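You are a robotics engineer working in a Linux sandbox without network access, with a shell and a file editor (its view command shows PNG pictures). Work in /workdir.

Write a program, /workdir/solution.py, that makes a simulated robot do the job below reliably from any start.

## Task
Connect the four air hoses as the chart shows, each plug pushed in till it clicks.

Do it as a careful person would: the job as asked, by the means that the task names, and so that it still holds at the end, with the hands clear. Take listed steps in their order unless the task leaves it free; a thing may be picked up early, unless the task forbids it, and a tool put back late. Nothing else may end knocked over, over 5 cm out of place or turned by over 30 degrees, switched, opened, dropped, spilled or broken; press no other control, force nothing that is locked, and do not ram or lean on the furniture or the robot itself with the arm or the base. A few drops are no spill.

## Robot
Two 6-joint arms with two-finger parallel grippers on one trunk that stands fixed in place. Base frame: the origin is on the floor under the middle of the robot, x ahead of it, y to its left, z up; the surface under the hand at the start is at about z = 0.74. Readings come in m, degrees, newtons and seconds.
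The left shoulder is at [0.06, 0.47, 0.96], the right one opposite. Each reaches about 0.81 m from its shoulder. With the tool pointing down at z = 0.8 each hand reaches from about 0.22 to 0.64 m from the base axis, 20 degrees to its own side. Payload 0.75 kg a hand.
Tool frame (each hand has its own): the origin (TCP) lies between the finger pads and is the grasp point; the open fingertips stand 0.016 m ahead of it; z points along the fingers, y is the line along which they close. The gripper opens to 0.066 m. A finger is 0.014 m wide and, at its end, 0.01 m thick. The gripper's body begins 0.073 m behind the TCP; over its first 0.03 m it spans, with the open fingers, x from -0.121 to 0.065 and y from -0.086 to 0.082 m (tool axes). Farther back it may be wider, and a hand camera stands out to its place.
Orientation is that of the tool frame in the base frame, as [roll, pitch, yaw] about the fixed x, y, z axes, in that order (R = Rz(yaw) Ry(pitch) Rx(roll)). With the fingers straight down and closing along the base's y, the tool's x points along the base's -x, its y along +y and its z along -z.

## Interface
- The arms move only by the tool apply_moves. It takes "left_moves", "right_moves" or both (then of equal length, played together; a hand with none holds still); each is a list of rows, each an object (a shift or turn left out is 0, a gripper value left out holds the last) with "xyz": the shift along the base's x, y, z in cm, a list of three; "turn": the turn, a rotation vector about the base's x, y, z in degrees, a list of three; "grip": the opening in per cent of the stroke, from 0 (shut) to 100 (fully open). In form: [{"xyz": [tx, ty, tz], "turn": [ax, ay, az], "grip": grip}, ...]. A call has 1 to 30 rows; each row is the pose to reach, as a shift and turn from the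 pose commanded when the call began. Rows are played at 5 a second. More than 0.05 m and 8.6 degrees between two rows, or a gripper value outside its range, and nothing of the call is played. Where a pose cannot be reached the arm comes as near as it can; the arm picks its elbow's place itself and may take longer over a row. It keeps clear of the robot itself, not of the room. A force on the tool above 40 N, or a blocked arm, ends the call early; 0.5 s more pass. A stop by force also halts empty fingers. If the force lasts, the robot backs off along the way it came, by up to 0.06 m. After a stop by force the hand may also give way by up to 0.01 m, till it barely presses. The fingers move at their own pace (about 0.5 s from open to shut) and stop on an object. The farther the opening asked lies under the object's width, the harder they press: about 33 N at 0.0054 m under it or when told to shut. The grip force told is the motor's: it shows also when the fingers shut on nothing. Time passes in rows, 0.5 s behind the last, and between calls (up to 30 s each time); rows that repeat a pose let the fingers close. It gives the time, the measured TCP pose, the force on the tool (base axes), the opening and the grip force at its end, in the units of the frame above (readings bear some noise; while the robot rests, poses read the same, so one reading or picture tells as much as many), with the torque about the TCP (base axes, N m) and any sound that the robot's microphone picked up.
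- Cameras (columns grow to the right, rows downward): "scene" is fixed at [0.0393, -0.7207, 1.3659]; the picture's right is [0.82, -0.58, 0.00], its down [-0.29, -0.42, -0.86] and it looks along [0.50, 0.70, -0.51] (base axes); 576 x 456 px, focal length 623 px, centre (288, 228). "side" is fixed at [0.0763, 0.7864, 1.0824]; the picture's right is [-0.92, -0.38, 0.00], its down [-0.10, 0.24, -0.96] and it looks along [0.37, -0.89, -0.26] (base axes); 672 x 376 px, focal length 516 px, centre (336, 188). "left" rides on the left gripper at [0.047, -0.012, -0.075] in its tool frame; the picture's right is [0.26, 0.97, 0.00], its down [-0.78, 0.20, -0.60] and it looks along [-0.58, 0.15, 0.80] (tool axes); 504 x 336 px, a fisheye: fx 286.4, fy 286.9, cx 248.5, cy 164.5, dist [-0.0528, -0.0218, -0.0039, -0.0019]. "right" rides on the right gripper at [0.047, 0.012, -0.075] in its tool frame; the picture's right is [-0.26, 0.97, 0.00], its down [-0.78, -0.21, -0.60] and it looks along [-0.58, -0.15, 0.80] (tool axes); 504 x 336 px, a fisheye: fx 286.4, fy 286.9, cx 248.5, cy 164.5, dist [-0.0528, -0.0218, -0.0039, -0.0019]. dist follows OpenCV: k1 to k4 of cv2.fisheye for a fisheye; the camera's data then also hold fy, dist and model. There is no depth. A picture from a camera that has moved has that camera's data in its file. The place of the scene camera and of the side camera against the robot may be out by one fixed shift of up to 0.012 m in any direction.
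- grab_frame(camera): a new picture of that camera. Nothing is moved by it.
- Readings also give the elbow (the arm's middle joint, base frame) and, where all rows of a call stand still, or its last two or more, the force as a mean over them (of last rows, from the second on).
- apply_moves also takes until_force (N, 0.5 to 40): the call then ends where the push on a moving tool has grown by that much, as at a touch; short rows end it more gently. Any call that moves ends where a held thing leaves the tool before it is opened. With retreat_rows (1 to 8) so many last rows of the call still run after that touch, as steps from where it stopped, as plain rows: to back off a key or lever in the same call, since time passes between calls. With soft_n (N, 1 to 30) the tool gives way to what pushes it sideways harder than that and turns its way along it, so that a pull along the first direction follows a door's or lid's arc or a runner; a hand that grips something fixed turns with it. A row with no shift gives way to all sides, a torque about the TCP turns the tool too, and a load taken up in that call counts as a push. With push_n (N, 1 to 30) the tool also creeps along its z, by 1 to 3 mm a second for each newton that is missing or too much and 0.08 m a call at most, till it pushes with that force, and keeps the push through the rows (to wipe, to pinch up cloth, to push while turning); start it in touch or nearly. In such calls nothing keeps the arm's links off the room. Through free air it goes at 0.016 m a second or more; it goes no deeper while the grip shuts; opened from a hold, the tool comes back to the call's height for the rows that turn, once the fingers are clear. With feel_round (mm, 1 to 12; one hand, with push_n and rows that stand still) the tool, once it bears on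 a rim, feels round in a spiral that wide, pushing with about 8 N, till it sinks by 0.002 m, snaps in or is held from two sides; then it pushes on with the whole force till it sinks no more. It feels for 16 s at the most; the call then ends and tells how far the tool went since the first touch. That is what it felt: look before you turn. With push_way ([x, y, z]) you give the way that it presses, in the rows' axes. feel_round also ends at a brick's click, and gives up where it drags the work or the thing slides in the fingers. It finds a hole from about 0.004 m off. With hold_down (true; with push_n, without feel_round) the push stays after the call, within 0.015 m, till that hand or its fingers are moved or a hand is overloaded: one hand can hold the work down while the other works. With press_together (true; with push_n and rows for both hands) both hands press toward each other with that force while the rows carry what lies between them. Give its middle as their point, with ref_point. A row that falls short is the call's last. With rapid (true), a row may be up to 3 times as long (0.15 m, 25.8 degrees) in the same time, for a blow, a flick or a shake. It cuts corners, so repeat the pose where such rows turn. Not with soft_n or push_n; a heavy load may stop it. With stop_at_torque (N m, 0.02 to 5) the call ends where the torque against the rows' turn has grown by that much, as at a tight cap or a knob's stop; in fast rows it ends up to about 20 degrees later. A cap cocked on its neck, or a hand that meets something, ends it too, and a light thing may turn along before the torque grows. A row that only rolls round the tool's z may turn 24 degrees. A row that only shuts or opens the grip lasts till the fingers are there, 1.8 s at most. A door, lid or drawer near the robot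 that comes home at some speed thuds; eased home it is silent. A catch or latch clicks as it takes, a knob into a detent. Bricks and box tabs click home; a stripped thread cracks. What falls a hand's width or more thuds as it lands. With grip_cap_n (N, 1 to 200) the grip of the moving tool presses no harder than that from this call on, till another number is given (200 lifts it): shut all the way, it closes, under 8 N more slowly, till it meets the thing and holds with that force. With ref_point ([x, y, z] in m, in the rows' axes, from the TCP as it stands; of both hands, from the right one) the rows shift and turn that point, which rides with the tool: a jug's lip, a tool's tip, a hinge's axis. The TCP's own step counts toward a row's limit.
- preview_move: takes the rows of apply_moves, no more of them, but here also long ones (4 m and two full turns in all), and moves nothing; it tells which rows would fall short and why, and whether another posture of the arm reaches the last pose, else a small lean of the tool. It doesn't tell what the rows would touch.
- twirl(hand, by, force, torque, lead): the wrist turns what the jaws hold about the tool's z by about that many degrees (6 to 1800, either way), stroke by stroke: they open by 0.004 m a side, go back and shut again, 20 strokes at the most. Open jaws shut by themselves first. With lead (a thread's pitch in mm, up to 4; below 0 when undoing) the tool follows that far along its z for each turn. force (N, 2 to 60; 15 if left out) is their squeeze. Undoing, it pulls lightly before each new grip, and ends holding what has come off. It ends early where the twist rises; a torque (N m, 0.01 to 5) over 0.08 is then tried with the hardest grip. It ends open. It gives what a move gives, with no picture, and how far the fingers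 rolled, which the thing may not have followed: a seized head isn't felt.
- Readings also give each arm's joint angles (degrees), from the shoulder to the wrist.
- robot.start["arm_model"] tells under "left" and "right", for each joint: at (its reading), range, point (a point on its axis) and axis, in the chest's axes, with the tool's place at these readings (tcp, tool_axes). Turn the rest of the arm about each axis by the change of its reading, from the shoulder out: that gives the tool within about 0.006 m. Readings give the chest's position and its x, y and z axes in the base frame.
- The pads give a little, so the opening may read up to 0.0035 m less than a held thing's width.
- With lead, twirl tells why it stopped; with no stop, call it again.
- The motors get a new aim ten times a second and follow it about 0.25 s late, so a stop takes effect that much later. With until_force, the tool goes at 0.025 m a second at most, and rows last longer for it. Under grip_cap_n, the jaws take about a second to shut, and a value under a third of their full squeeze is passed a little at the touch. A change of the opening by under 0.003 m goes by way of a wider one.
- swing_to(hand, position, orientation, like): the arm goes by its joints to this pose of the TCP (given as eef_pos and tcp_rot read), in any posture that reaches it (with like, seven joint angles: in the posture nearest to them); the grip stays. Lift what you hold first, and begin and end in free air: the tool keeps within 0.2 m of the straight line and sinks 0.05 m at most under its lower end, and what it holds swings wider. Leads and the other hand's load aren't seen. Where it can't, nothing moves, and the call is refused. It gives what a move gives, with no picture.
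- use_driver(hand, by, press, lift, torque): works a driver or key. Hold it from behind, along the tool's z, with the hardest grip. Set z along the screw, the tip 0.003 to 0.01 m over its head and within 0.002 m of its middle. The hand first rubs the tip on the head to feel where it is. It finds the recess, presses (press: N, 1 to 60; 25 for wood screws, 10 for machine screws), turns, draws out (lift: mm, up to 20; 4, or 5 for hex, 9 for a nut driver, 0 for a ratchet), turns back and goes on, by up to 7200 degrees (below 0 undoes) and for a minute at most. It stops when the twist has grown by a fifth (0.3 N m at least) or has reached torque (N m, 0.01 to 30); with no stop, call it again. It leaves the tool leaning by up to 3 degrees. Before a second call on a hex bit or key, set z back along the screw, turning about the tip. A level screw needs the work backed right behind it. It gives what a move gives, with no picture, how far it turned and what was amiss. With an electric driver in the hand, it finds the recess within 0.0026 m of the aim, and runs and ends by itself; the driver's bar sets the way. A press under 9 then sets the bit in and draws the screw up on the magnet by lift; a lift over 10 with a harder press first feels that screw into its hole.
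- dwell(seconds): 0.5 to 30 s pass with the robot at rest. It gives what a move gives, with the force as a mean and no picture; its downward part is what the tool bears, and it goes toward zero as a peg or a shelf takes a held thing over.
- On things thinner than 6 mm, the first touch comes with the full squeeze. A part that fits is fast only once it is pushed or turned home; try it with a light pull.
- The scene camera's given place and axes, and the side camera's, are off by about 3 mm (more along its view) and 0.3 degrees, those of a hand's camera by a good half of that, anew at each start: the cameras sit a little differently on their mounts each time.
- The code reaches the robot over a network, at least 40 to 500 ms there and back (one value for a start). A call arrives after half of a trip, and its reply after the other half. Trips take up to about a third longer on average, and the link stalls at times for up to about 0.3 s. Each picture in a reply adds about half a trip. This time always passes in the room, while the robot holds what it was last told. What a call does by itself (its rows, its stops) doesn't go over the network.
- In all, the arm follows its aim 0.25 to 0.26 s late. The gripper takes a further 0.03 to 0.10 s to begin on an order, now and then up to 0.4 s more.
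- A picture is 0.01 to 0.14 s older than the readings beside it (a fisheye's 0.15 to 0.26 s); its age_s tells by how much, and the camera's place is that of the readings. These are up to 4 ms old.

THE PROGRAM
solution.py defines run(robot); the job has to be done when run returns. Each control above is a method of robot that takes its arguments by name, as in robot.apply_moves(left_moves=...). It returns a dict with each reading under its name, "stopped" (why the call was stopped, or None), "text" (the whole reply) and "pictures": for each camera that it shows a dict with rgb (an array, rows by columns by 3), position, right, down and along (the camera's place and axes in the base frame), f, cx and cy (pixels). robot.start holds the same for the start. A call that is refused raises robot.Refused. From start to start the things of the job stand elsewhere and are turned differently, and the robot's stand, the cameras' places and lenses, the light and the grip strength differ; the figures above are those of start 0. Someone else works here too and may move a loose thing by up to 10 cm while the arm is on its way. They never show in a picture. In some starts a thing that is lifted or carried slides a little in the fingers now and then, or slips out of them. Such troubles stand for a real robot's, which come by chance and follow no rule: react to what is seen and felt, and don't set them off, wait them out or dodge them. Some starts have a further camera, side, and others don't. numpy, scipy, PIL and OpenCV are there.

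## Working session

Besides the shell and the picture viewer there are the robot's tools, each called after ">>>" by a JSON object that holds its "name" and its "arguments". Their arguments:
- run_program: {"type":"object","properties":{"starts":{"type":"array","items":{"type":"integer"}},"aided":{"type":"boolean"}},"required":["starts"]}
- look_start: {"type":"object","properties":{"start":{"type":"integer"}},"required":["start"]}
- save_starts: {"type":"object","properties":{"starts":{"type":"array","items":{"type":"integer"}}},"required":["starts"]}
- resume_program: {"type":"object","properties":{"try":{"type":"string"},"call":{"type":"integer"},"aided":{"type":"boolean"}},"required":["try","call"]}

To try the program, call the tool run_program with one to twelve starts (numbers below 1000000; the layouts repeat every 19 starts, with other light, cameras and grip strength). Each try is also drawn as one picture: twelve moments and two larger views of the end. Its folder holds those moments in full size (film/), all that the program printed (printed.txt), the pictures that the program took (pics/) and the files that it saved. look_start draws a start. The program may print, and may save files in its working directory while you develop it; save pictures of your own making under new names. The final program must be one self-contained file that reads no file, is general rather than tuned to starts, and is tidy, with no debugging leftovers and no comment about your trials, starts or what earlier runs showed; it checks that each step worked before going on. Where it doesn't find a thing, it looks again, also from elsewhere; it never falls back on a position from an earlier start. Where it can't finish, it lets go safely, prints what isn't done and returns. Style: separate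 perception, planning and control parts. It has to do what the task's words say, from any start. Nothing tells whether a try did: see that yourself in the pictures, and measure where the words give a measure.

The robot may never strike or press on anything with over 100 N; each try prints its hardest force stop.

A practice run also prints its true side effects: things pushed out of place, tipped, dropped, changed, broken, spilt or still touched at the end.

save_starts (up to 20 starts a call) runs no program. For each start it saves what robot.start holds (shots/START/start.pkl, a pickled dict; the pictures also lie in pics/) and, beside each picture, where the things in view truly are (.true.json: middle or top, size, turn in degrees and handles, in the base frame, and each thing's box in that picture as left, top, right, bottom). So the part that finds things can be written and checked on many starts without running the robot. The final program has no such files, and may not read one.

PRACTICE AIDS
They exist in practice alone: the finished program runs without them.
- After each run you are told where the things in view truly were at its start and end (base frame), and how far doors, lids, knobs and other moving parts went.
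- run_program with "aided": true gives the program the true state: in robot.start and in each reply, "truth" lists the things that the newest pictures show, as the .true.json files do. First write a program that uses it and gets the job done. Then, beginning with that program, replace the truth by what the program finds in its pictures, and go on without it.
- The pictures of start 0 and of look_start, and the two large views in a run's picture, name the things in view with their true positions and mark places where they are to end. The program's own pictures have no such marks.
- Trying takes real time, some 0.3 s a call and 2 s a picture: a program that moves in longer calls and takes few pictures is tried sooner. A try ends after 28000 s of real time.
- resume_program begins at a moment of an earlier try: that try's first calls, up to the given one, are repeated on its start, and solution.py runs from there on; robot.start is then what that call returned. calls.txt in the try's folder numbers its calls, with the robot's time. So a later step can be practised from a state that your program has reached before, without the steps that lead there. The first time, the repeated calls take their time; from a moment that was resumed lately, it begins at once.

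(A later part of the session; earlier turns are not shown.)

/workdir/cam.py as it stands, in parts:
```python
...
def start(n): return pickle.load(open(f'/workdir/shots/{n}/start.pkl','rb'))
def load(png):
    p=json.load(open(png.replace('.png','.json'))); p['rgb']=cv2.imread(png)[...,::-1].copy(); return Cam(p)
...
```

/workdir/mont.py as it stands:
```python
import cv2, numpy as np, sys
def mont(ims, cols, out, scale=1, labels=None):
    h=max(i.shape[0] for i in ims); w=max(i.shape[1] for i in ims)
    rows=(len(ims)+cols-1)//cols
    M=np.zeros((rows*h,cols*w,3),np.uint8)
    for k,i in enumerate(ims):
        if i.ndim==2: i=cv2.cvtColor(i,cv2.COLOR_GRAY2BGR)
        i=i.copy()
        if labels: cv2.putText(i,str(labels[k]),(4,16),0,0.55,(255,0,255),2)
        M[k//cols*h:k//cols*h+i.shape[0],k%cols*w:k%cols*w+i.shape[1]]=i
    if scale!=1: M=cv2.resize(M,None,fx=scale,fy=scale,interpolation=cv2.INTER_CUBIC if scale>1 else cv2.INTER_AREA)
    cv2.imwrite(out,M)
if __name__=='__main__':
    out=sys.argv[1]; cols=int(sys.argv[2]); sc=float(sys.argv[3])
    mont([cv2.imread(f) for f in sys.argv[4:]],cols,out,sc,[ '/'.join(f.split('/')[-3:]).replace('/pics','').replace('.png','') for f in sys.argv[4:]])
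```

View /workdir/v/a.png

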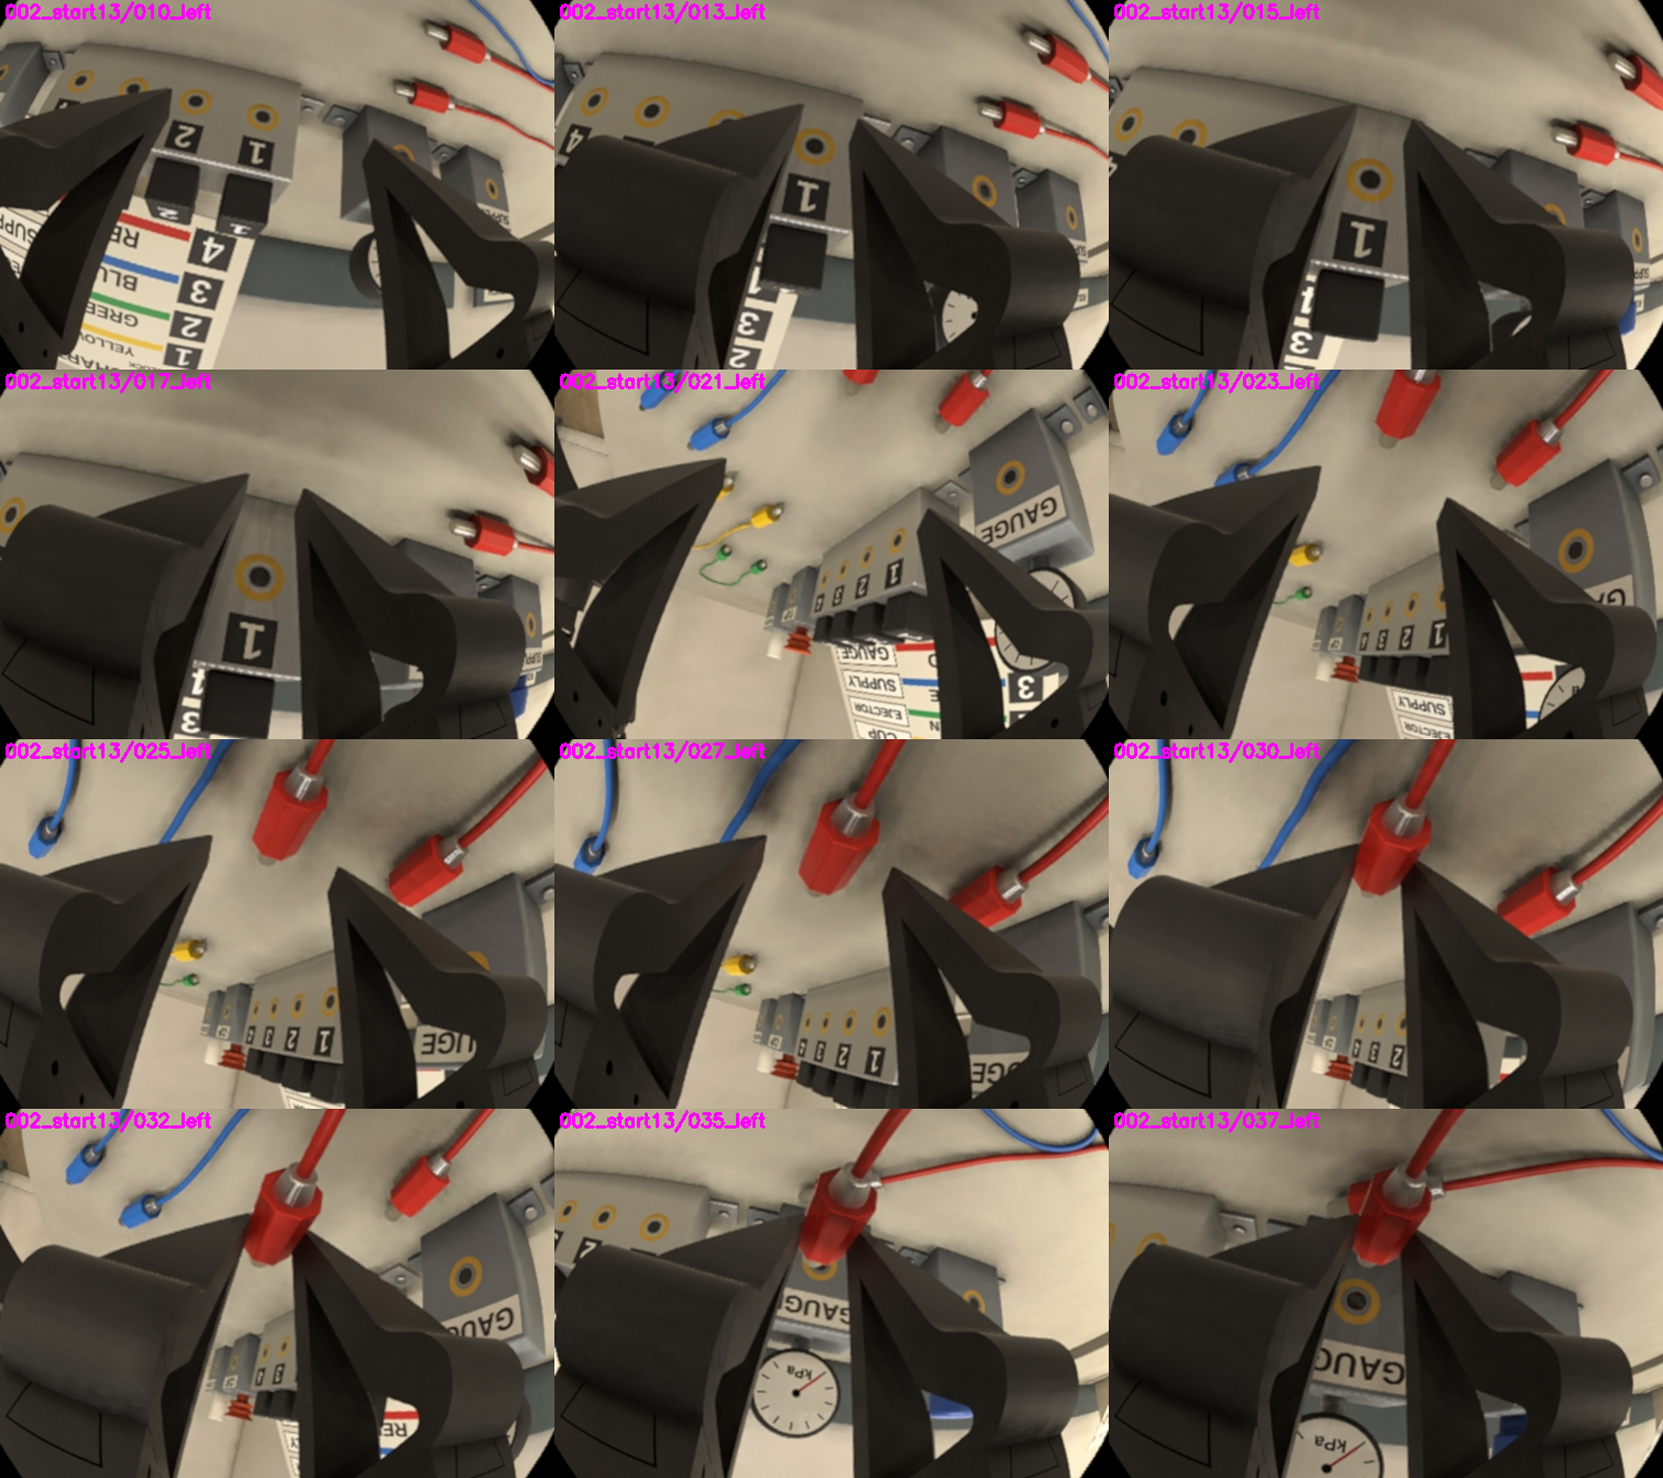

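```bash
mkdir -p /workdir/src && cd /workdir/src && cat > p0_geometry.py <<'EOF'
"""Connects four air hoses between a valve block and four devices, as the hose chart shows.

Geometry    frames, arm kinematics and the measures of plugs, fixture and gripper
Perception  finds fixture, chart and plugs in the hand cameras and calibrates the arms on the way
Planning    chooses the next plug, the arm, the grasp and, where needed, a place to hand it over
Control     moves the soft arms precisely, picks, lays down and inserts plugs
Job         repeats look, plan and act until every plug is seen to be home

Lengths are in metres, angles in radians unless a name says otherwise, poses are 4 x 4 matrices.
"""
import itertools
from dataclasses import dataclass

import cv2
import numpy as np
from scipy.ndimage import map_coordinates
from scipy.optimize import linear_sum_assignment
from scipy.spatial.transform import Rotation

# ======================================================================================
# Geometry
# ======================================================================================

HANDS = ("left", "right")
SIDE = {"left": 1, "right": -1}
COLOURS = ("red", "yellow", "green", "blue")
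X, Y, Z = np.eye(3)

TABLE_Z = 0.74

# Plug frame: origin in the middle of the eight-sided barrel, x toward the nipple.
BARREL_RADIUS = 0.008
BARREL_HALF = 0.014
PLUG_TIP = 0.028
PLUG_TAIL = -0.022
HOSE_LENGTH = 0.45

# Fixture frame: origin on the common face, in the middle of the row of ports; x points inward.
PORT_HEIGHT = 0.04
PORT_Y = np.array([0.285, 0.172, 0.066, 0.022, -0.022, -0.066, -0.172, -0.285])
VALVE_PORTS = (2, 3, 4, 5)
DEVICE_PORTS = (0, 1, 6, 7)
RING_RADII = (0.0104, 0.00655, 0.0042)
NUMBER_PLATE = (0.00975, 0.0172, 0.0372)
NAME_PLATE = (0.0289, 0.0193, 0.0364)

# Tool frame: sections of a finger as (z, half width in x, thickness in y).
FINGER_SECTIONS = ((0.016, 0.006, 0.002), (-0.012, 0.014, 0.014), (-0.032, 0.022, 0.025),
                   (-0.05, 0.028, 0.029), (-0.073, 0.021, 0.029))
FULL_OPENING = 0.066


def turn(axis, angle):
    return cv2.Rodrigues(np.asarray(axis, float) * angle)[0]


def frame(rotation=np.eye(3), position=(0, 0, 0)):
    pose = np.eye(4)
    pose[:3, :3], pose[:3, 3] = rotation, position
    return pose


def inverse(pose):
    return frame(pose[:3, :3].T, -pose[:3, :3].T @ pose[:3, 3])


def carry(pose, points):
    return np.asarray(points) @ pose[:3, :3].T + pose[:3, 3]


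def moved(pose, shift):
    """The pose shifted along the axes that it is given in."""
    return frame(pose[:3, :3], pose[:3, 3] + shift)


def twisted(pose, twist):
    """The pose shifted and turned (rotation vector) along its own axes."""
    return pose @ frame(turn(twist[3:6], 1.0), twist[:3])


def twist_between(first, second):
    step = inverse(first) @ second
    return np.r_[step[:3, 3], Rotation.from_matrix(step[:3, :3]).as_rotvec()]


def distance(first, second):
    return np.linalg.norm(first[:3, 3] - second[:3, 3])


def heading(pose):
    return np.arctan2(pose[1, 0], pose[0, 0])


def unit(vectors):
    return vectors / np.linalg.norm(vectors, axis=-1, keepdims=True)


def nearest_rotation(matrix):
    left, _, right = np.linalg.svd(matrix)
    return left @ right


def angle_about(axis, first, second):
    return np.arctan2(np.linalg.det([axis, first, second]),
                      first @ second - (axis @ first) * (axis @ second))


def tool_axes(yaw, lean, roll=0.0):
    """Fingers down, leaning toward the heading yaw, the hand rolled about that heading."""
    return turn(Z, yaw) @ turn(X, roll) @ turn(Y, -lean) @ np.diag([-1.0, 1.0, -1.0])


def lying_pose(x, y, yaw):
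    """A plug that lies flat on the table."""
    return frame(turn(Z, yaw), (x, y, TABLE_Z + BARREL_RADIUS))


def prism(radius, start, end):
    """The corners of an eight-sided rod along x."""
    angles = np.pi / 8 + np.arange(8) * np.pi / 4
    ring = np.c_[np.zeros(8), np.cos(angles), np.sin(angles)] * radius / np.cos(np.pi / 8)
    return np.vstack([ring + start * X, ring + end * X])


BARREL = prism(BARREL_RADIUS, -BARREL_HALF, BARREL_HALF)
NIPPLE = prism(0.004, BARREL_HALF, PLUG_TIP)


def finger_sections(opening, side):
    """The four corners of each cross-section of one finger, from the tip back."""
    return np.array([[(x * half, side * (opening / 2 + y * thick), z)
                      for x, y in ((1, 0), (1, 1), (-1, 1), (-1, 0))]
                     for z, half, thick in FINGER_SECTIONS])


class Chain:
    """Kinematics of a six-joint arm with a spherical wrist."""

    JOINTS = [0, 1, 3, 4, 5, 6]

    def __init__(self, model, chest):
        angles = np.radians(model["at"])[self.JOINTS]
        self.limits = np.radians(model["range"])[self.JOINTS]
        self.axes = unit(np.array(model["axis"])[self.JOINTS]) @ chest[:3, :3].T
        self.points = carry(chest, np.array(model["point"])[self.JOINTS])
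        self.tool = chest @ frame(nearest_rotation(np.array(model["tool_axes"]).T), model["tcp"])
        self.ahead = turn(self.axes[0], -angles[0]) @ (self.points[4] - self.points[1])
        self.tool, self.axes, self.points = self.posture(-angles)
        self.wrist = carry(inverse(self.tool), self.points[4])

    def posture(self, angles):
        """The tool's pose, and each joint's axis and a point on it."""
        rotation, shift, axes, points = np.eye(3), np.zeros(3), [], []
        for axis, point, angle in zip(self.axes, self.points, angles):
            axes.append(rotation @ axis)
            points.append(rotation @ point + shift)
            rotation = rotation @ turn(axis, angle)
            shift = points[-1] - rotation @ point
        return frame(rotation, shift) @ self.tool, np.array(axes), np.array(points)

    def forward(self, angles):
        return self.posture(angles)[0]

    def solve(self, pose):
        """Joint angles for a tool pose, elbow up and wrist bent down; stretched if out of reach."""
        axes, points = self.axes, self.points
        reach = carry(pose, self.wrist) - points[1]
        upper, fore = points[2] - points[1], points[4] - points[2]
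        cosine = ((reach @ reach - upper @ upper - fore @ fore)
                  / (2 * np.linalg.norm(upper) * np.linalg.norm(fore)))
        elbow = np.arccos(np.clip(cosine, -1, 1)) - angle_about(axes[2], upper, fore)
        waist = angle_about(axes[0], self.ahead, reach)
        shoulder = angle_about(axes[1], upper + turn(axes[2], elbow) @ fore,
                               turn(axes[0], -waist) @ reach)
        arm = turn(axes[0], waist) @ turn(axes[1], shoulder) @ turn(axes[2], elbow)
        rest = arm.T @ pose[:3, :3] @ self.tool[:3, :3].T
        bend = np.arccos(np.clip(axes[5] @ rest @ axes[5], -1, 1))
        forearm = angle_about(axes[3], turn(axes[4], bend) @ axes[5], rest @ axes[5])
        rest = (turn(axes[3], forearm) @ turn(axes[4], bend)).T @ rest
        spin = angle_about(axes[5], axes[4], rest @ axes[4])
        return np.array([waist, shoulder, elbow, forearm, bend, spin])

    def refine(self, pose, angles):
        """Joint angles for a tool pose, next to the given ones."""
        for _ in range(3):
            tool, axes, points = self.posture(angles)
            error = twist_between(tool, pose).reshape(2, 3) @ tool[:3, :3].T
            slopes = np.vstack([np.cross(axes, tool[:3, 3] - points).T, axes.T])
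            angles = angles + np.linalg.solve(slopes.T @ slopes + 1e-6 * np.eye(6),
                                              slopes.T @ error.ravel())
        return angles


EOF
cd /workdir && cat > t_kin.py <<'EOF'
import sys; sys.path.insert(0,'src')
from p0_geometry import *
import pickle,time
np.set_printoptions(precision=3,suppress=True,linewidth=160)
for n in (0,3,7):
    s=pickle.load(open(f'shots/{n}/start.pkl','rb'))
    for h in HANDS:
        ch=Chain(s['arm_model'][h],frame(nearest_rotation(np.array(s['chest axes']).T),s['chest position']))
        T=frame(Rotation.from_euler('xyz',s[h+'_tcp_rot'],degrees=True).as_matrix(),s[h+'_eef_pos'])
        q=ch.solve(T); print(np.degrees(q),s[h+'_joint angles'],twist_between(ch.forward(q),T)*1000, np.degrees(ch.refine(T,q)-q))
        e=[]
        t=time.time()
        for i in range(200):
            q=np.radians([45,20,90,0,60,40])+np.random.uniform(-1,1,6)*np.radians([30,25,40,90,45,100]); T=ch.forward(q); e.append(twist_between(ch.forward(ch.solve(T)),T))
        print(np.abs(e).max(0)*1000,(time.time()-t)/200)
print(ch.axes,ch.points,ch.tool)
print({k:v for k,v in s['pictures']['left'].items() if k!='rgb'})
EOF
python3 t_kin.py
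```

```text
[42.764 15.613 80.387  0.138 84.886 42.58 ] [42.7, 15.6, 0.0, 80.4, 0.2, 84.9, 42.5] [ 0.006  0.018 -0.    -0.     0.     0.   ] [-0.001 -0.003  0.005 -0.    -0.001 -0.001]
[0.162 0.157 0.136 0.076 0.076 0.   ] 0.0010946321487426758
[ 59.929  10.986  69.784  -0.023 100.141  59.603] [60.0, 11.0, 0.0, 69.8, 0.0, 100.1, 59.7] [ 0.033  0.031 -0.    -0.    -0.     0.   ] [ 0.006  0.002 -0.003  0.     0.001  0.006]
[0.101 0.063 0.05  0.063 0.065 0.   ] 0.00143379807472229
[42.069 12.907 84.301  0.19  83.752 41.793] [42.0, 13.0, 0.0, 84.2, 0.2, 83.8, 41.8] [ 0.026  0.037 -0.     0.    -0.    -0.   ] [-0.001 -0.009  0.012 -0.    -0.003 -0.001]
[0.083 0.116 0.019 0.211 0.225 0.   ] 0.001065126657485962
[50.491  8.134 77.252  0.048 95.557 50.246] [50.5, 8.2, 0.0, 77.2, 0.0, 95.6, 50.2] [ 0.004 -0.028 -0.    -0.    -0.     0.   ] [-0.002 -0.005  0.007 -0.    -0.002 -0.002]
[0.133 0.16  0.124 0.148 0.154 0.   ] 0.0016567075252532958
[50.422  8.446 72.969  0.12  99.46  50.29 ] [50.4, 8.5, 0.0, 73.0, 0.1, 99.5, 50.2] [ 0.01   0.019 -0.    -0.     0.     0.   ] [-0.001 -0.004  0.006 -0.    -0.001 -0.001]
[0.112 0.101 0.094 0.136 0.126 0.   ] 0.001650639772415161
[52.664 19.359 70.214  0.002 91.311 52.415] [52.6, 19.4, 0.0, 70.2, 0.0, 91.3, 52.4] [-0.009  0.021  0.     0.     0.    -0.   ] [ 0.001  0.005 -0.007  0.     0.002  0.001]
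[0.027 0.05  0.005 0.045 0.044 0.   ] 0.0016633892059326172
[[ 0.  0.  1.]
 [ 0.  1.  0.]
 [ 0.  1. -0.]
 [ 0. -0.  1.]
 [-0.  1. -0.]
 [ 0. -0.  1.]] [[ 0.06  -0.47   0.912]
 [ 0.06  -0.47   0.96 ]
 [ 0.12  -0.47   1.26 ]
 [ 0.12  -0.47   1.46 ]
 [ 0.12  -0.47   1.56 ]
 [ 0.12  -0.47   1.665]] [[ 1.    -0.001 -0.001  0.12 ]
 [ 0.001  1.     0.    -0.47 ]
 [ 0.001 -0.     1.     1.76 ]
 [ 0.     0.     0.     1.   ]]
{'position': array([0.266, 0.15 , 1.169]), 'right': array([-0.257,  0.966,  0.011]), 'down': array([0.781, 0.201, 0.591]), 'along': array([ 0.569,  0.161, -0.806]), 'f': 286.4, 'cx': 248.5, 'cy': 164.5, 'fy': 286.9, 'dist': array([-0.053, -0.022, -0.004, -0.002]), 'model': 'fisheye', 'age_s': 0.181}
```

```bash
cd /workdir/src && python3 - <<'EOF'
s=open('p0_geometry.py').read()
i=s.index('    def refine(')
open('p0_geometry.py','w').write(s[:i].rstrip()+'\n\n\n')
EOF
cat > p1_perception.py <<'EOF'
# ======================================================================================
# Perception
# ======================================================================================

def sample(image, pixels):
    return map_coordinates(image, [pixels[..., 1], pixels[..., 0]], order=1, mode="nearest")


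def grown(mask, pixels):
    disc = cv2.getStructuringElement(cv2.MORPH_ELLIPSE, (2 * pixels + 1, 2 * pixels + 1))
    return cv2.dilate(mask.astype(np.uint8), disc) > 0


def fill_hull(image, pixels):
    hull = cv2.convexHull(np.round(pixels * 16).astype(np.int32))
    cv2.fillConvexPoly(image, hull, 1, shift=4)
    return image


class Picture:
    """A hand camera's picture, split into colour layers, with the camera's pose."""

    def __init__(self, data, camera, tool, opening):
        self.camera, self.tool = camera, tool
        self.focal = np.array([data["f"], data.get("fy", data["f"])])
        self.centre = np.array([data["cx"], data["cy"]])
        self.distortion = np.r_[np.asarray(data["dist"])[::-1], 1.0]
        self.shape = data["rgb"].shape[:2]
        self._split_colours(data["rgb"].astype(np.float32))
        self.hidden = self._fingers(opening)

    def _split_colours(self, rgb):
        grey = rgb.mean(axis=2)
        bright = grey > 0.7 * np.percentile(grey, 90)
        rgb = cv2.GaussianBlur(rgb / np.median(rgb[bright], axis=0).astype(np.float32), (0, 0), 0.7)
        red, green, blue = np.moveaxis(rgb, 2, 0)
        self.layers = {"red": red - np.maximum(green, blue),
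                       "yellow": np.minimum(red, green) - blue - np.abs(red - green) / 2,
                       "green": green - np.maximum(red, blue),
                       "blue": blue - red,
                       "brass": (red + green) / 2 - blue,
                       "light": rgb.mean(axis=2),
                       "dark": -rgb.mean(axis=2)}
        self.value = rgb.max(axis=2)
        purity = {"red": 0.33, "yellow": 0.3, "green": 0.2, "blue": 0.42}
        self.masks = {colour: self.layers[colour] > purity[colour] * (self.value + 0.08)
                      for colour in COLOURS}

    def _fingers(self, opening):
        region = np.zeros(self.shape, np.uint8)
        for side in (-1, 1):
            sections = carry(self.tool, finger_sections(opening, side))
            steps = np.concatenate([np.linspace(a, b, 4) for a, b in zip(sections, sections[1:])])
            for pair in zip(steps, steps[1:]):
                fill_hull(region, self.project(np.vstack(pair)))
        dark = cv2.morphologyEx((self.value < 0.45).astype(np.uint8), cv2.MORPH_OPEN, np.ones((2, 2)))
        coloured = np.any(list(self.masks.values()), axis=0)
        return grown(grown(region, 14) & (dark > 0) & ~coloured, 2)

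    def project(self, points):
        local = (np.asarray(points) - self.camera[:3, 3]) @ self.camera[:3, :3]
        radius = np.maximum(np.hypot(local[..., 0], local[..., 1]), 1e-9)
        angle = np.minimum(np.arctan2(radius, local[..., 2]), 1.35)
        scale = angle * np.polyval(self.distortion, angle ** 2) / radius
        return local[..., :2] * scale[..., None] * self.focal + self.centre

    def rays(self, pixels):
        flat = (np.asarray(pixels) - self.centre) / self.focal
        radius = angle = np.maximum(np.linalg.norm(flat, axis=-1, keepdims=True), 1e-9)
        for _ in range(10):
            angle = np.minimum(radius / np.polyval(self.distortion, angle ** 2), 1.35)
        local = np.concatenate([flat / radius * np.sin(angle), np.cos(angle)], axis=-1)
        return local @ self.camera[:3, :3].T

    def on_level(self, pixels, height):
        """Where the pixels' rays meet a level plane; far away if they miss it."""
        rays = self.rays(pixels)
        return self.camera[:3, 3] + rays * (height - self.camera[2, 3]) / np.minimum(rays[..., 2:], -0.02)

    def range_to(self, points):
        return np.linalg.norm(np.asarray(points) - self.camera[:3, 3], axis=-1)

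    def shows(self, pixels, border=4):
        """Which pixels lie in the picture and are not hidden."""
        size = np.array(self.shape[::-1])
        inside = np.all((pixels >= border) & (pixels <= size - 1 - border), axis=-1)
        cells = np.clip(np.round(pixels).astype(int), 0, size - 1)
        return inside & ~self.hidden[cells[..., 1], cells[..., 0]]

    def silhouette(self, points):
        return fill_hull(np.zeros(self.shape, np.uint8), self.project(points)) > 0

    def flattened(self, image, points):
        """The image resampled on a grid of points."""
        pixels = self.project(points).astype(np.float32)
        return cv2.remap(image.astype(np.float32), pixels[..., 0], pixels[..., 1], cv2.INTER_LINEAR)


# --- fitting models to edges ----------------------------------------------------------

@dataclass
class Fit:
    pose: np.ndarray
    information: np.ndarray
    edges: int
    support: float


def find_edges(layer, pixels, normals, reach):
    """Offset along each normal and steepness of the nearest place where the layer falls off."""
    steps = np.arange(-reach - 1, reach + 1.01, 0.5)
    profile = sample(layer, pixels[:, None] + steps[None, :, None] * normals[:, None])
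    fall, steps = profile[:, :-2] - profile[:, 2:], steps[1:-1]
    rows = np.arange(len(pixels))
    best = (fall * np.exp(-0.6 * (steps / reach) ** 2))[:, 1:-1].argmax(axis=1) + 1
    for _ in range(2):
        climb = np.sign(fall[rows, best + 1] - fall[rows, best - 1]).astype(int)
        higher = fall[rows, best + climb] > fall[rows, best]
        best = np.clip(best + climb * higher, 1, len(steps) - 2)
    before, peak, after = (fall[rows, best + shift] for shift in (-1, 0, 1))
    offset = steps[best] + 0.25 * (before - after) / np.minimum(before - 2 * peak + after, -1e-6)
    return offset, peak * ((peak >= before) & (peak >= after))


def fit_outline(picture, outline, expected, spread, reaches, start=None):
    """The pose at which a model's outline meets the picture's edges.

    outline(pose) gives points in the model's frame, their outward normals in the picture and
    the layers that they show in. spread is the covariance of the twist from the expected pose.
    A seventh unknown takes up the swelling of outlines by blur.
    """
    prior = np.zeros((7, 7))
    prior[:6, :6], prior[6, 6] = np.linalg.inv(spread), 1 / 0.25 ** 2
    state = np.r_[np.zeros(6) if start is None else twist_between(expected, start), 0.0]
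    for reach in reaches:
        points, normals, layers = outline(twisted(expected, state))
        pixels = picture.project(carry(twisted(expected, state), points))
        offsets, steepness = np.zeros((2, len(points)))
        for name in set(layers):
            rows = layers == name
            offsets[rows], steepness[rows] = find_edges(picture.layers[name], pixels[rows],
                                                        normals[rows], reach)
        found = steepness > 0.035
        if found.sum() < 8:
            return None
        points, normals = points[found], normals[found]
        targets = pixels[found] + offsets[found, None] * normals

        def misses(trial):
            seen = picture.project(carry(twisted(expected, trial), points))
            return ((seen - targets) * normals).sum(axis=1) + trial[6]

        slopes = np.array([misses(state + 1e-5 * step) - misses(state) for step in np.eye(7)]).T / 1e-5
        for _ in range(4):
            miss = misses(state)
            weights = 1 / (1 + (miss / (0.25 * reach)) ** 2) / max(0.6, 0.3 * reach) ** 2
            data = (slopes.T * weights) @ slopes
            state = state - np.linalg.solve(data + prior, slopes.T @ (weights * miss) + prior @ state)
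    edges = int((np.abs(misses(state)) < 1).sum())
    information = data[:6, :6] - np.outer(data[6, :6], data[6, :6]) / (data[6, 6] + prior[6, 6])
    return Fit(twisted(expected, state), information, edges, edges / len(found))


# --- the fixture ----------------------------------------------------------------------

def face_edges():
    """Points on the edges of the ports and plates: place, outward direction, layer and port."""
    angles = np.arange(20) * np.pi / 10
    circle = np.c_[np.zeros(20), np.cos(angles), np.sin(angles)]
    edges = []
    for port, centre in enumerate(np.outer(PORT_Y, Y)):
        for radius, sign, layer in zip(RING_RADII, (1, -1, 1), ("brass", "brass", "dark")):
            edges += [(centre + radius * way, sign * way, layer, port) for way in circle]
        (half, low, high), layer = (NAME_PLATE, "light") if port in DEVICE_PORTS else (NUMBER_PLATE, "dark")
        for y in np.linspace(-0.8 * half, 0.8 * half, 10):
            edges += [(centre + (0, y, low), -Z, layer, port), (centre + (0, y, high), Z, layer, port)]
        for z in np.linspace(low + 0.003, high - 0.003, 5):
            edges += [(centre + (0, -half, z), -Y, layer, port), (centre + (0, half, z), Y, layer, port)]
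    return [np.array(column) for column in zip(*edges)]


FACE_EDGES = face_edges()


def fit_face(picture, expected, spread, taken, start=None):
    """The fixture's pose by the edges of its free ports and of its plates."""
    points, outward, layers, ports = FACE_EDGES
    usable = ~(np.isin(ports, list(taken)) & (points[:, 2] < 0.012))
    hoses = grown(picture.masks["red"] | picture.masks["green"] | picture.masks["blue"], 2)

    def outline(pose):
        pixels = picture.project(carry(pose, points))
        along = picture.project(carry(pose, points + 0.001 * np.cross(outward, X))) - pixels
        out = picture.project(carry(pose, points + 0.001 * outward)) - pixels
        normals = unit(along[:, ::-1] * (1, -1) + 1e-9)
        scale = (normals * out).sum(axis=1)
        normals *= np.sign(scale)[:, None]
        keep = (usable & (np.abs(scale) > np.where(points[:, 2] < 0.012, 0.65, 0.4))
                & picture.shows(pixels + 2 * normals) & picture.shows(pixels - 2 * normals)
                & (sample(hoses.astype(np.float32), pixels) == 0))
        return points[keep], normals[keep], layers[keep]

    return fit_outline(picture, outline, expected, spread, (5, 3, 2, 2), start)


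def find_rings(picture, near):
    """Pixels of brass rings, looked for on an upright plane through the point near."""
    ys, zs = np.meshgrid(np.arange(-0.55, 0.55, 0.001), np.arange(-0.08, 0.08, 0.001))
    grid = near + np.dstack([np.zeros_like(ys), ys, zs])
    brass = picture.flattened(picture.layers["brass"] / (picture.layers["light"] + 0.12), grid)
    best = np.zeros_like(brass)
    for scale in (0.7, 0.85, 1.0, 1.2):
        half = int(14 * scale)
        radius = np.hypot(*np.mgrid[-half:half + 1, -half:half + 1]) / scale
        ring = cv2.GaussianBlur(((radius > 6) & (radius < 10)).astype(np.float32), (0, 0), 1.2)
        ring -= ring.mean()
        padded = cv2.copyMakeBorder(brass, half, half, half, half, cv2.BORDER_CONSTANT)
        contrast = cv2.matchTemplate(padded, ring, cv2.TM_CCORR) / (ring ** 2).sum()
        best = np.maximum(best, cv2.matchTemplate(padded, ring, cv2.TM_CCOEFF_NORMED) * (contrast > 0.12))
    peaks = (best == cv2.dilate(best, np.ones((15, 15)))) & (best > 0.62)
    return picture.project(grid[peaks])


def match_rings(picture, expected, spread, needed):
    """A rough pose of the fixture from the pattern of its rings, and how many rings agree."""
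    rings = find_rings(picture, expected[:3, 3])
    prior = np.linalg.inv(spread)
    ports = np.outer(PORT_Y, Y)

    def seen(twist):
        return picture.project(carry(twisted(expected, twist), ports))

    def adjust(twist, port_rows, ring_rows):
        for _ in range(3):
            base = seen(twist)[port_rows]
            slopes = np.array([(seen(twist + 1e-5 * step)[port_rows] - base).ravel()
                               for step in np.eye(6)]).T / 1e-5
            miss = (base - rings[ring_rows]).ravel()
            twist = twist - np.linalg.solve(slopes.T @ slopes + prior, slopes.T @ miss + prior @ twist)
        return twist

    best, best_score = None, -np.inf
    for port, ring in itertools.product(range(len(ports)), range(len(rings))):
        twist, port_rows = adjust(np.zeros(6), [port], [ring]), []
        if twist @ prior @ twist > 16:
            continue
        for allowance in (0.2, 0.15, 0.08, 0.0):
            gaps = np.linalg.norm(seen(twist)[:, None] - rings[None], axis=2)
            apart = np.linalg.norm(seen(twist) - rings[ring], axis=1)
            limit = 3 + allowance * apart * (apart < 80 if allowance == 0.2 else 1)
            port_rows = np.flatnonzero((gaps.min(axis=1) < limit)
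                                       & (gaps.argmin(axis=0)[gaps.argmin(axis=1)] == np.arange(len(ports))))
            if len(port_rows):
                twist = adjust(twist, port_rows, gaps.argmin(axis=1)[port_rows])
        score = len(port_rows) - 0.1 * twist @ prior @ twist
        if len(port_rows) >= needed and score > best_score:
            best, best_score = twisted(expected, twist), score
    return best


class Calibration:
    """The arms' joint offsets, the cameras' mounts and the fixture's place, from views of its face.

    The unknowns are, for each hand, six joint offsets and a twist of the camera, and then the
    fixture's x, y, height above its usual one, and yaw.
    """

    ARM_SPREAD = np.r_[np.radians([2, 2, 2, 3, 3, 3]), 0.0015, 0.0015, 0.002, np.radians([0.25] * 3)]
    FIXTURE_SPREAD = np.array([0.06, 0.12, 0.001, np.radians(3)])
    FIXTURE_GUESS = np.array([0.53, 0.0, 0.0, 0.0])
    VIEW_SPREAD = np.r_[[0.0004] * 3, np.radians([0.15] * 3)]

    def __init__(self, chains, mounts):
        self.chains, self.mounts = chains, mounts
        self.prior = np.diag(np.r_[self.ARM_SPREAD, self.ARM_SPREAD, self.FIXTURE_SPREAD] ** -2.0)
        self.values = np.zeros(28)
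        self.covariance = np.linalg.inv(self.prior)
        self.views = []

    @staticmethod
    def _block(hand):
        return slice(12 * HANDS.index(hand), 12 * HANDS.index(hand) + 12)

    def offsets(self, hand):
        return self.values[self._block(hand)][:6]

    def mount(self, hand):
        return twisted(self.mounts[hand], self.values[self._block(hand)][6:])

    def tool(self, hand, joints):
        """The true pose of the tool at these joint readings."""
        return self.chains[hand].forward(joints + self.offsets(hand))

    def joints(self, hand, pose):
        """The joint readings at which the tool truly has this pose."""
        return self.chains[hand].solve(pose) - self.offsets(hand)

    @property
    def fixture(self):
        x, y, lift, yaw = self.FIXTURE_GUESS + self.values[24:]
        return frame(turn(Z, yaw), (x, y, TABLE_Z + PORT_HEIGHT + lift))

    def count(self, hand):
        return sum(view[0] == hand for view in self.views)

    def _predict(self, hand, joints):
        """The fixture as the camera should see it, its slopes by the unknowns, and a view's noise."""
        tool, axes, points = self.chains[hand].posture(joints + self.offsets(hand))
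        camera, fixture = tool @ self.mount(hand), self.fixture
        local = inverse(fixture)
        eye = local @ camera
        axes, points = axes @ local[:3, :3].T, carry(local, points)
        by_joints = np.c_[np.cross(points, axes), axes].T
        by_camera = np.block([[eye[:3, :3], np.cross(eye[:3, 3], eye[:3, :3].T).T],
                              [np.zeros((3, 3)), eye[:3, :3]]])
        slopes = np.zeros((6, 28))
        slopes[:, self._block(hand)] = -np.c_[by_joints, by_camera]
        slopes[:3, 24:27], slopes[5, 27] = local[:3, :3], 1
        noise = by_camera @ np.diag(self.VIEW_SPREAD ** 2) @ by_camera.T
        return inverse(camera) @ fixture, slopes, noise

    def spread(self, hand, joints):
        """The covariance of the fixture's pose as seen from these joint readings."""
        _, slopes, noise = self._predict(hand, joints)
        return slopes @ self.covariance @ slopes.T + noise

    def add_view(self, hand, joints, seen, information):
        """Take in a fit of the fixture (pose in the camera's frame) and solve anew."""
        self.views.append((hand, joints, seen, information))
        for _ in range(3):
            normal, pull = self.prior.copy(), self.prior @ self.values
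            for view_hand, view_joints, view_seen, view_information in self.views:
                predicted, slopes, noise = self._predict(view_hand, view_joints)
                miss = twist_between(view_seen, predicted)
                weight = view_information @ np.linalg.inv(np.eye(6) + noise @ view_information)
                if len(self.views) > 6:
                    weight = weight / (1 + miss @ weight @ miss / 40)
                normal += slopes.T @ weight @ slopes
                pull += slopes.T @ weight @ miss
            self.values = self.values - np.linalg.solve(normal, pull)
        self.covariance = np.linalg.inv(normal)


EOF
cd /workdir && cat > t_cal.py <<'EOF'
import pickle,time,sys
exec(open('src/p0_geometry.py').read()+open('src/p1_perception.py').read())
from mont import mont
np.set_printoptions(precision=2,suppress=True,linewidth=190)
def read_pose(s,h): return frame(Rotation.from_euler('xyz',s[h+'_tcp_rot'],degrees=True).as_matrix(),s[h+'_eef_pos'])
def given(p): return frame(nearest_rotation(np.array([p['right'],p['down'],p['along']]).T),p['position'])
def setup(s):
    chains={h:Chain(s['arm_model'][h],frame(nearest_rotation(np.array(s['chest axes']).T),s['chest position'])) for h in HANDS}
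    mounts={h:inverse(read_pose(s,h))@given(s['pictures'][h]) for h in HANDS}
    return Calibration(chains,mounts)
def views(run):
    L=pickle.load(open(f'runs/{run}/log.pkl','rb')); last=None; out=[]
    for tag,r in L:
        if 'left_eef_pos' in r: last=r
        for c,p in r['pictures'].items():
            if c in HANDS: out.append((c,p,last))
    return L[0][1],out
def look(cal,h,p,r,verbose=True):
    q=cal.chains[h].solve(read_pose(r,h)); T=cal.tool(h,q)
    pic=Picture(p,T@cal.mount(h),T,r[h+'_width'])
    sp=cal.spread(h,q); start=None; F=cal.fixture
    sd=np.sqrt(np.diag(sp))
    if sd[:3].max()>0.003:
        start=match_rings(pic,F,sp,5 if sd[:3].max()>0.012 else 2)
        if start is None:
            if verbose: print(h,'no rings',sd*1000)
            return pic,None
    fit=fit_face(pic,F,sp*4,[],start)
    if fit is None or fit.edges<25 or fit.support<0.5:
        if verbose: print(h,'no fit',fit and (fit.edges,fit.support))
        return pic,None
    tw=twist_between(F,fit.pose)
    cal.add_view(h,q,inverse(pic.camera)@fit.pose,fit.information)
    if verbose: print(h,fit.edges,'%.2f'%fit.support,'sd',sd[:3]*1000,'tw',tw[:3]*1000,np.degrees(tw[3:]),'fix',cal.fixture[:3,3]*1000,'%.2f'%np.degrees(heading(cal.fixture)),np.degrees(cal.offsets(h)))
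    pic.tool=cal.tool(h,q); pic.camera=pic.tool@cal.mount(h)
    return pic,fit
if __name__=='__main__':
  for run in sys.argv[1:]:
    s,V=views(run); cal=setup(s); ims=[]
    for h,p,r in V:
        t=time.time(); pic,fit=look(cal,h,p,r)
        im=p['rgb'][...,::-1].copy(); im[pic.hidden]=(90,0,90)
        for c,col in zip(COLOURS,((0,0,255),(0,255,255),(0,255,0),(255,0,0))): im[pic.masks[c]]=col
        for u in pic.project(carry(cal.fixture,FACE_EDGES[0])): cv2.circle(im,tuple(np.round(u).astype(int)),0,(255,255,0))
        ims.append(im)
    print(cal.values[6:12]*1000,cal.values[18:24]*1000, np.sqrt(np.diag(cal.covariance))*1000)
    mont(ims[:20],4,'v/a.png',0.85)
EOF
time python3 t_cal.py 003_start1
```

```text
right no rings [ 67.7  125.47  30.28  68.12  56.85  82.63]
left 35 1.00 sd [ 69.69 125.53  34.77] tw [ -8.37 116.04  -0.42] [ 1.55 -1.25  0.05] fix [522.12 104.1  780.  ] -0.15 [ 0.11 -0.15 -0.3   0.61 -0.7  -0.08]
left no rings [ 4.8   6.73 23.1  34.7  50.1  16.09]
left no rings [11.39 14.93 23.66 39.64 44.41 28.48]
left no rings [18.47 15.59 22.62 37.99 41.54 39.05]
left no rings [18.73 13.96 20.59 33.63 44.29 37.12]
left no rings [14.62 13.63 21.03 36.44 43.64 34.96]
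left no rings [12.44 13.13 22.02 37.7  45.48 29.98]
left 211 0.98 sd [14.14 14.17 21.89] tw [-14.13 -18.48   8.99] [ 0.06 -2.16 -1.92] fix [502.13  91.73 779.86] -1.17 [-0.53  0.06  0.11  3.48 -0.36 -1.45]
left 197 1.00 sd [1.01 1.32 1.21] tw [-0.38 -0.29  0.6 ] [-0.02 -0.28  0.1 ] fix [501.02  91.59 779.8 ] -1.13 [-0.52 -0.06  0.3   3.54 -0.41 -1.46]
left 338 1.00 sd [0.81 0.99 0.94] tw [-0.5  -1.01  0.05] [-0.05 -0.16  0.05] fix [498.55  93.03 779.7 ] -0.95 [-0.45 -0.46  0.91  3.73 -0.5  -1.34]
left 314 1.00 sd [1.44 1.37 0.99] tw [-0.87  0.24 -0.68] [-0.02  0.2  -0.07] fix [499.36  92.37 779.63] -0.94 [-0.45 -0.29  0.6   3.77 -0.46 -1.4 ]
left 192 1.00 sd [1.22 1.36 0.99] tw [ 0.06 -1.94 -0.49] [-0.19  0.12 -0.41] fix [498.77  93.04 779.54] -0.98 [-0.46 -0.42  0.85  3.77 -0.66 -1.39]
left 275 1.00 sd [0.77 1.09 1.02] tw [-0.32 -0.39 -0.58] [ 0.02  0.06 -0.08] fix [498.7   92.95 779.52] -0.96 [-0.46 -0.42  0.85  3.8  -0.67 -1.39]
left 250 0.98 sd [0.78 1.17 1.08] tw [-0.18 -0.24 -1.47] [-0.08  0.26 -0.03] fix [498.57  93.28 779.34] -0.97 [-0.46 -0.38  0.84  3.75 -0.63 -1.35]
left 215 1.00 sd [0.78 0.81 0.73] tw [-1.27 -0.06 -0.29] [ 0.    0.14 -0.15] fix [498.64  92.41 779.28] -0.93 [-0.45 -0.22  0.63  3.73 -0.56 -1.26]
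left 116 1.00 sd [1.05 0.72 0.73] tw [-0.33  0.81 -1.03] [0.16 0.45 0.18] fix [498.71  91.91 779.11] -0.87 [-0.42 -0.1   0.48  3.72 -0.51 -1.18]
left 126 1.00 sd [1.02 0.76 0.86] tw [-0.3   0.62 -1.34] [ 0.2   0.3  -0.03] fix [498.56  92.   778.92] -0.84 [-0.41 -0.07  0.49  3.73 -0.53 -1.12]
left 149 0.99 sd [1.03 1.12 0.91] tw [ 0.06  0.63 -1.39] [ 0.11  0.14 -0.  ] fix [498.85  91.56 778.67] -0.89 [-0.43  0.03  0.35  3.73 -0.48 -1.19]
right no rings [34.04 34.24 37.29 66.77 58.71 69.73]
right no rings [27.46 33.24 33.35 71.28 50.68 71.54]
right no rings [30.33 31.   40.31 68.41 48.63 75.64]
right no rings [32.39 26.18 38.91 60.69 57.56 75.97]
right no rings [27.89 28.05 35.08 67.26 51.63 74.68]
right no rings [26.37 28.32 32.09 69.38 52.48 72.11]
right 250 0.98 sd [25.38 27.07 32.38] tw [ 3.06  8.69 -0.94] [-2.16 -1.59  2.58] fix [504.42  98.24 778.69] -0.04 [-0.79 -0.39  0.88  2.75 -1.42 -0.18]
right 136 1.00 sd [1.69 1.89 2.45] tw [-1.92  1.75 -0.76] [-0.02  0.69  0.22] fix [504.94  99.09 778.85] 0.05 [-0.78 -0.44  0.57  2.48 -0.98 -0.03]
right 95 1.00 sd [1.05 1.06 1.1 ] tw [-0.81 -0.59 -0.09] [-0.06  0.03  0.02] fix [504.69  98.83 778.9 ] 0.01 [-0.76 -0.5   0.64  2.39 -1.    0.06]
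right 214 0.97 sd [1.82 1.43 1.52] tw [ 0.1  -1.44  0.18] [-0.08  0.03 -0.03] fix [505.61  99.98 779.04] 0.15 [-0.7  -0.37  0.36  2.51 -0.82 -0.12]
right 250 0.96 sd [1.84 1.52 1.7 ] tw [ 2.07 -0.35 -0.71] [-0.33 -0.11 -0.15] fix [505.75 100.34 779.27] 0.17 [-0.78 -0.32  0.24  2.63 -0.58 -0.3 ]
right 276 0.97 sd [1.13 1.11 1.41] tw [ 0.31 -0.77 -1.35] [-0.17  0.15  0.04] fix [506.16 100.85 779.22] 0.24 [-0.78 -0.26  0.16  2.59 -0.63 -0.32]
right 122 1.00 sd [0.92 1.24 1.18] tw [0.03 0.42 0.11] [-0.05 -0.   -0.01] fix [506.1  100.83 779.25] 0.23 [-0.76 -0.33  0.25  2.59 -0.67 -0.29]
right 144 0.99 sd [0.85 0.85 0.88] tw [ 0.33 -0.2   0.82] [ 0.05 -0.03 -0.09] fix [506.06 100.85 779.29] 0.23 [-0.76 -0.35  0.28  2.61 -0.69 -0.32]
right 99 1.00 sd [1.19 0.75 1.07] tw [-1.4   0.13  1.46] [0.05 0.03 0.  ] fix [505.88 101.16 779.62] 0.21 [-0.73 -0.38  0.2   2.61 -0.6  -0.31]
right no fit (11, 1.0)
right 63 1.00 sd [1.49 1.32 1.38] tw [-1.04  1.92  0.55] [0.24 0.1  0.16] fix [505.88 101.29 779.63] 0.21 [-0.68 -0.38  0.22  2.48 -0.66 -0.16]
[-0.05  0.48 -1.42 -3.17  1.5   1.32] [-0.03 -1.82  2.75 -0.25  4.29  3.17] [1.98 3.16 3.86 1.7  1.77 4.85 0.5  0.7  0.56 1.5  2.87 3.59 1.99 3.45 4.51 2.07 2.35 5.15 0.49 0.78 0.65 1.56 2.91 3.62 0.98 1.18 0.78 2.11]
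real	0m13.784s
user	0m11.516s
sys	0m0.809s
```

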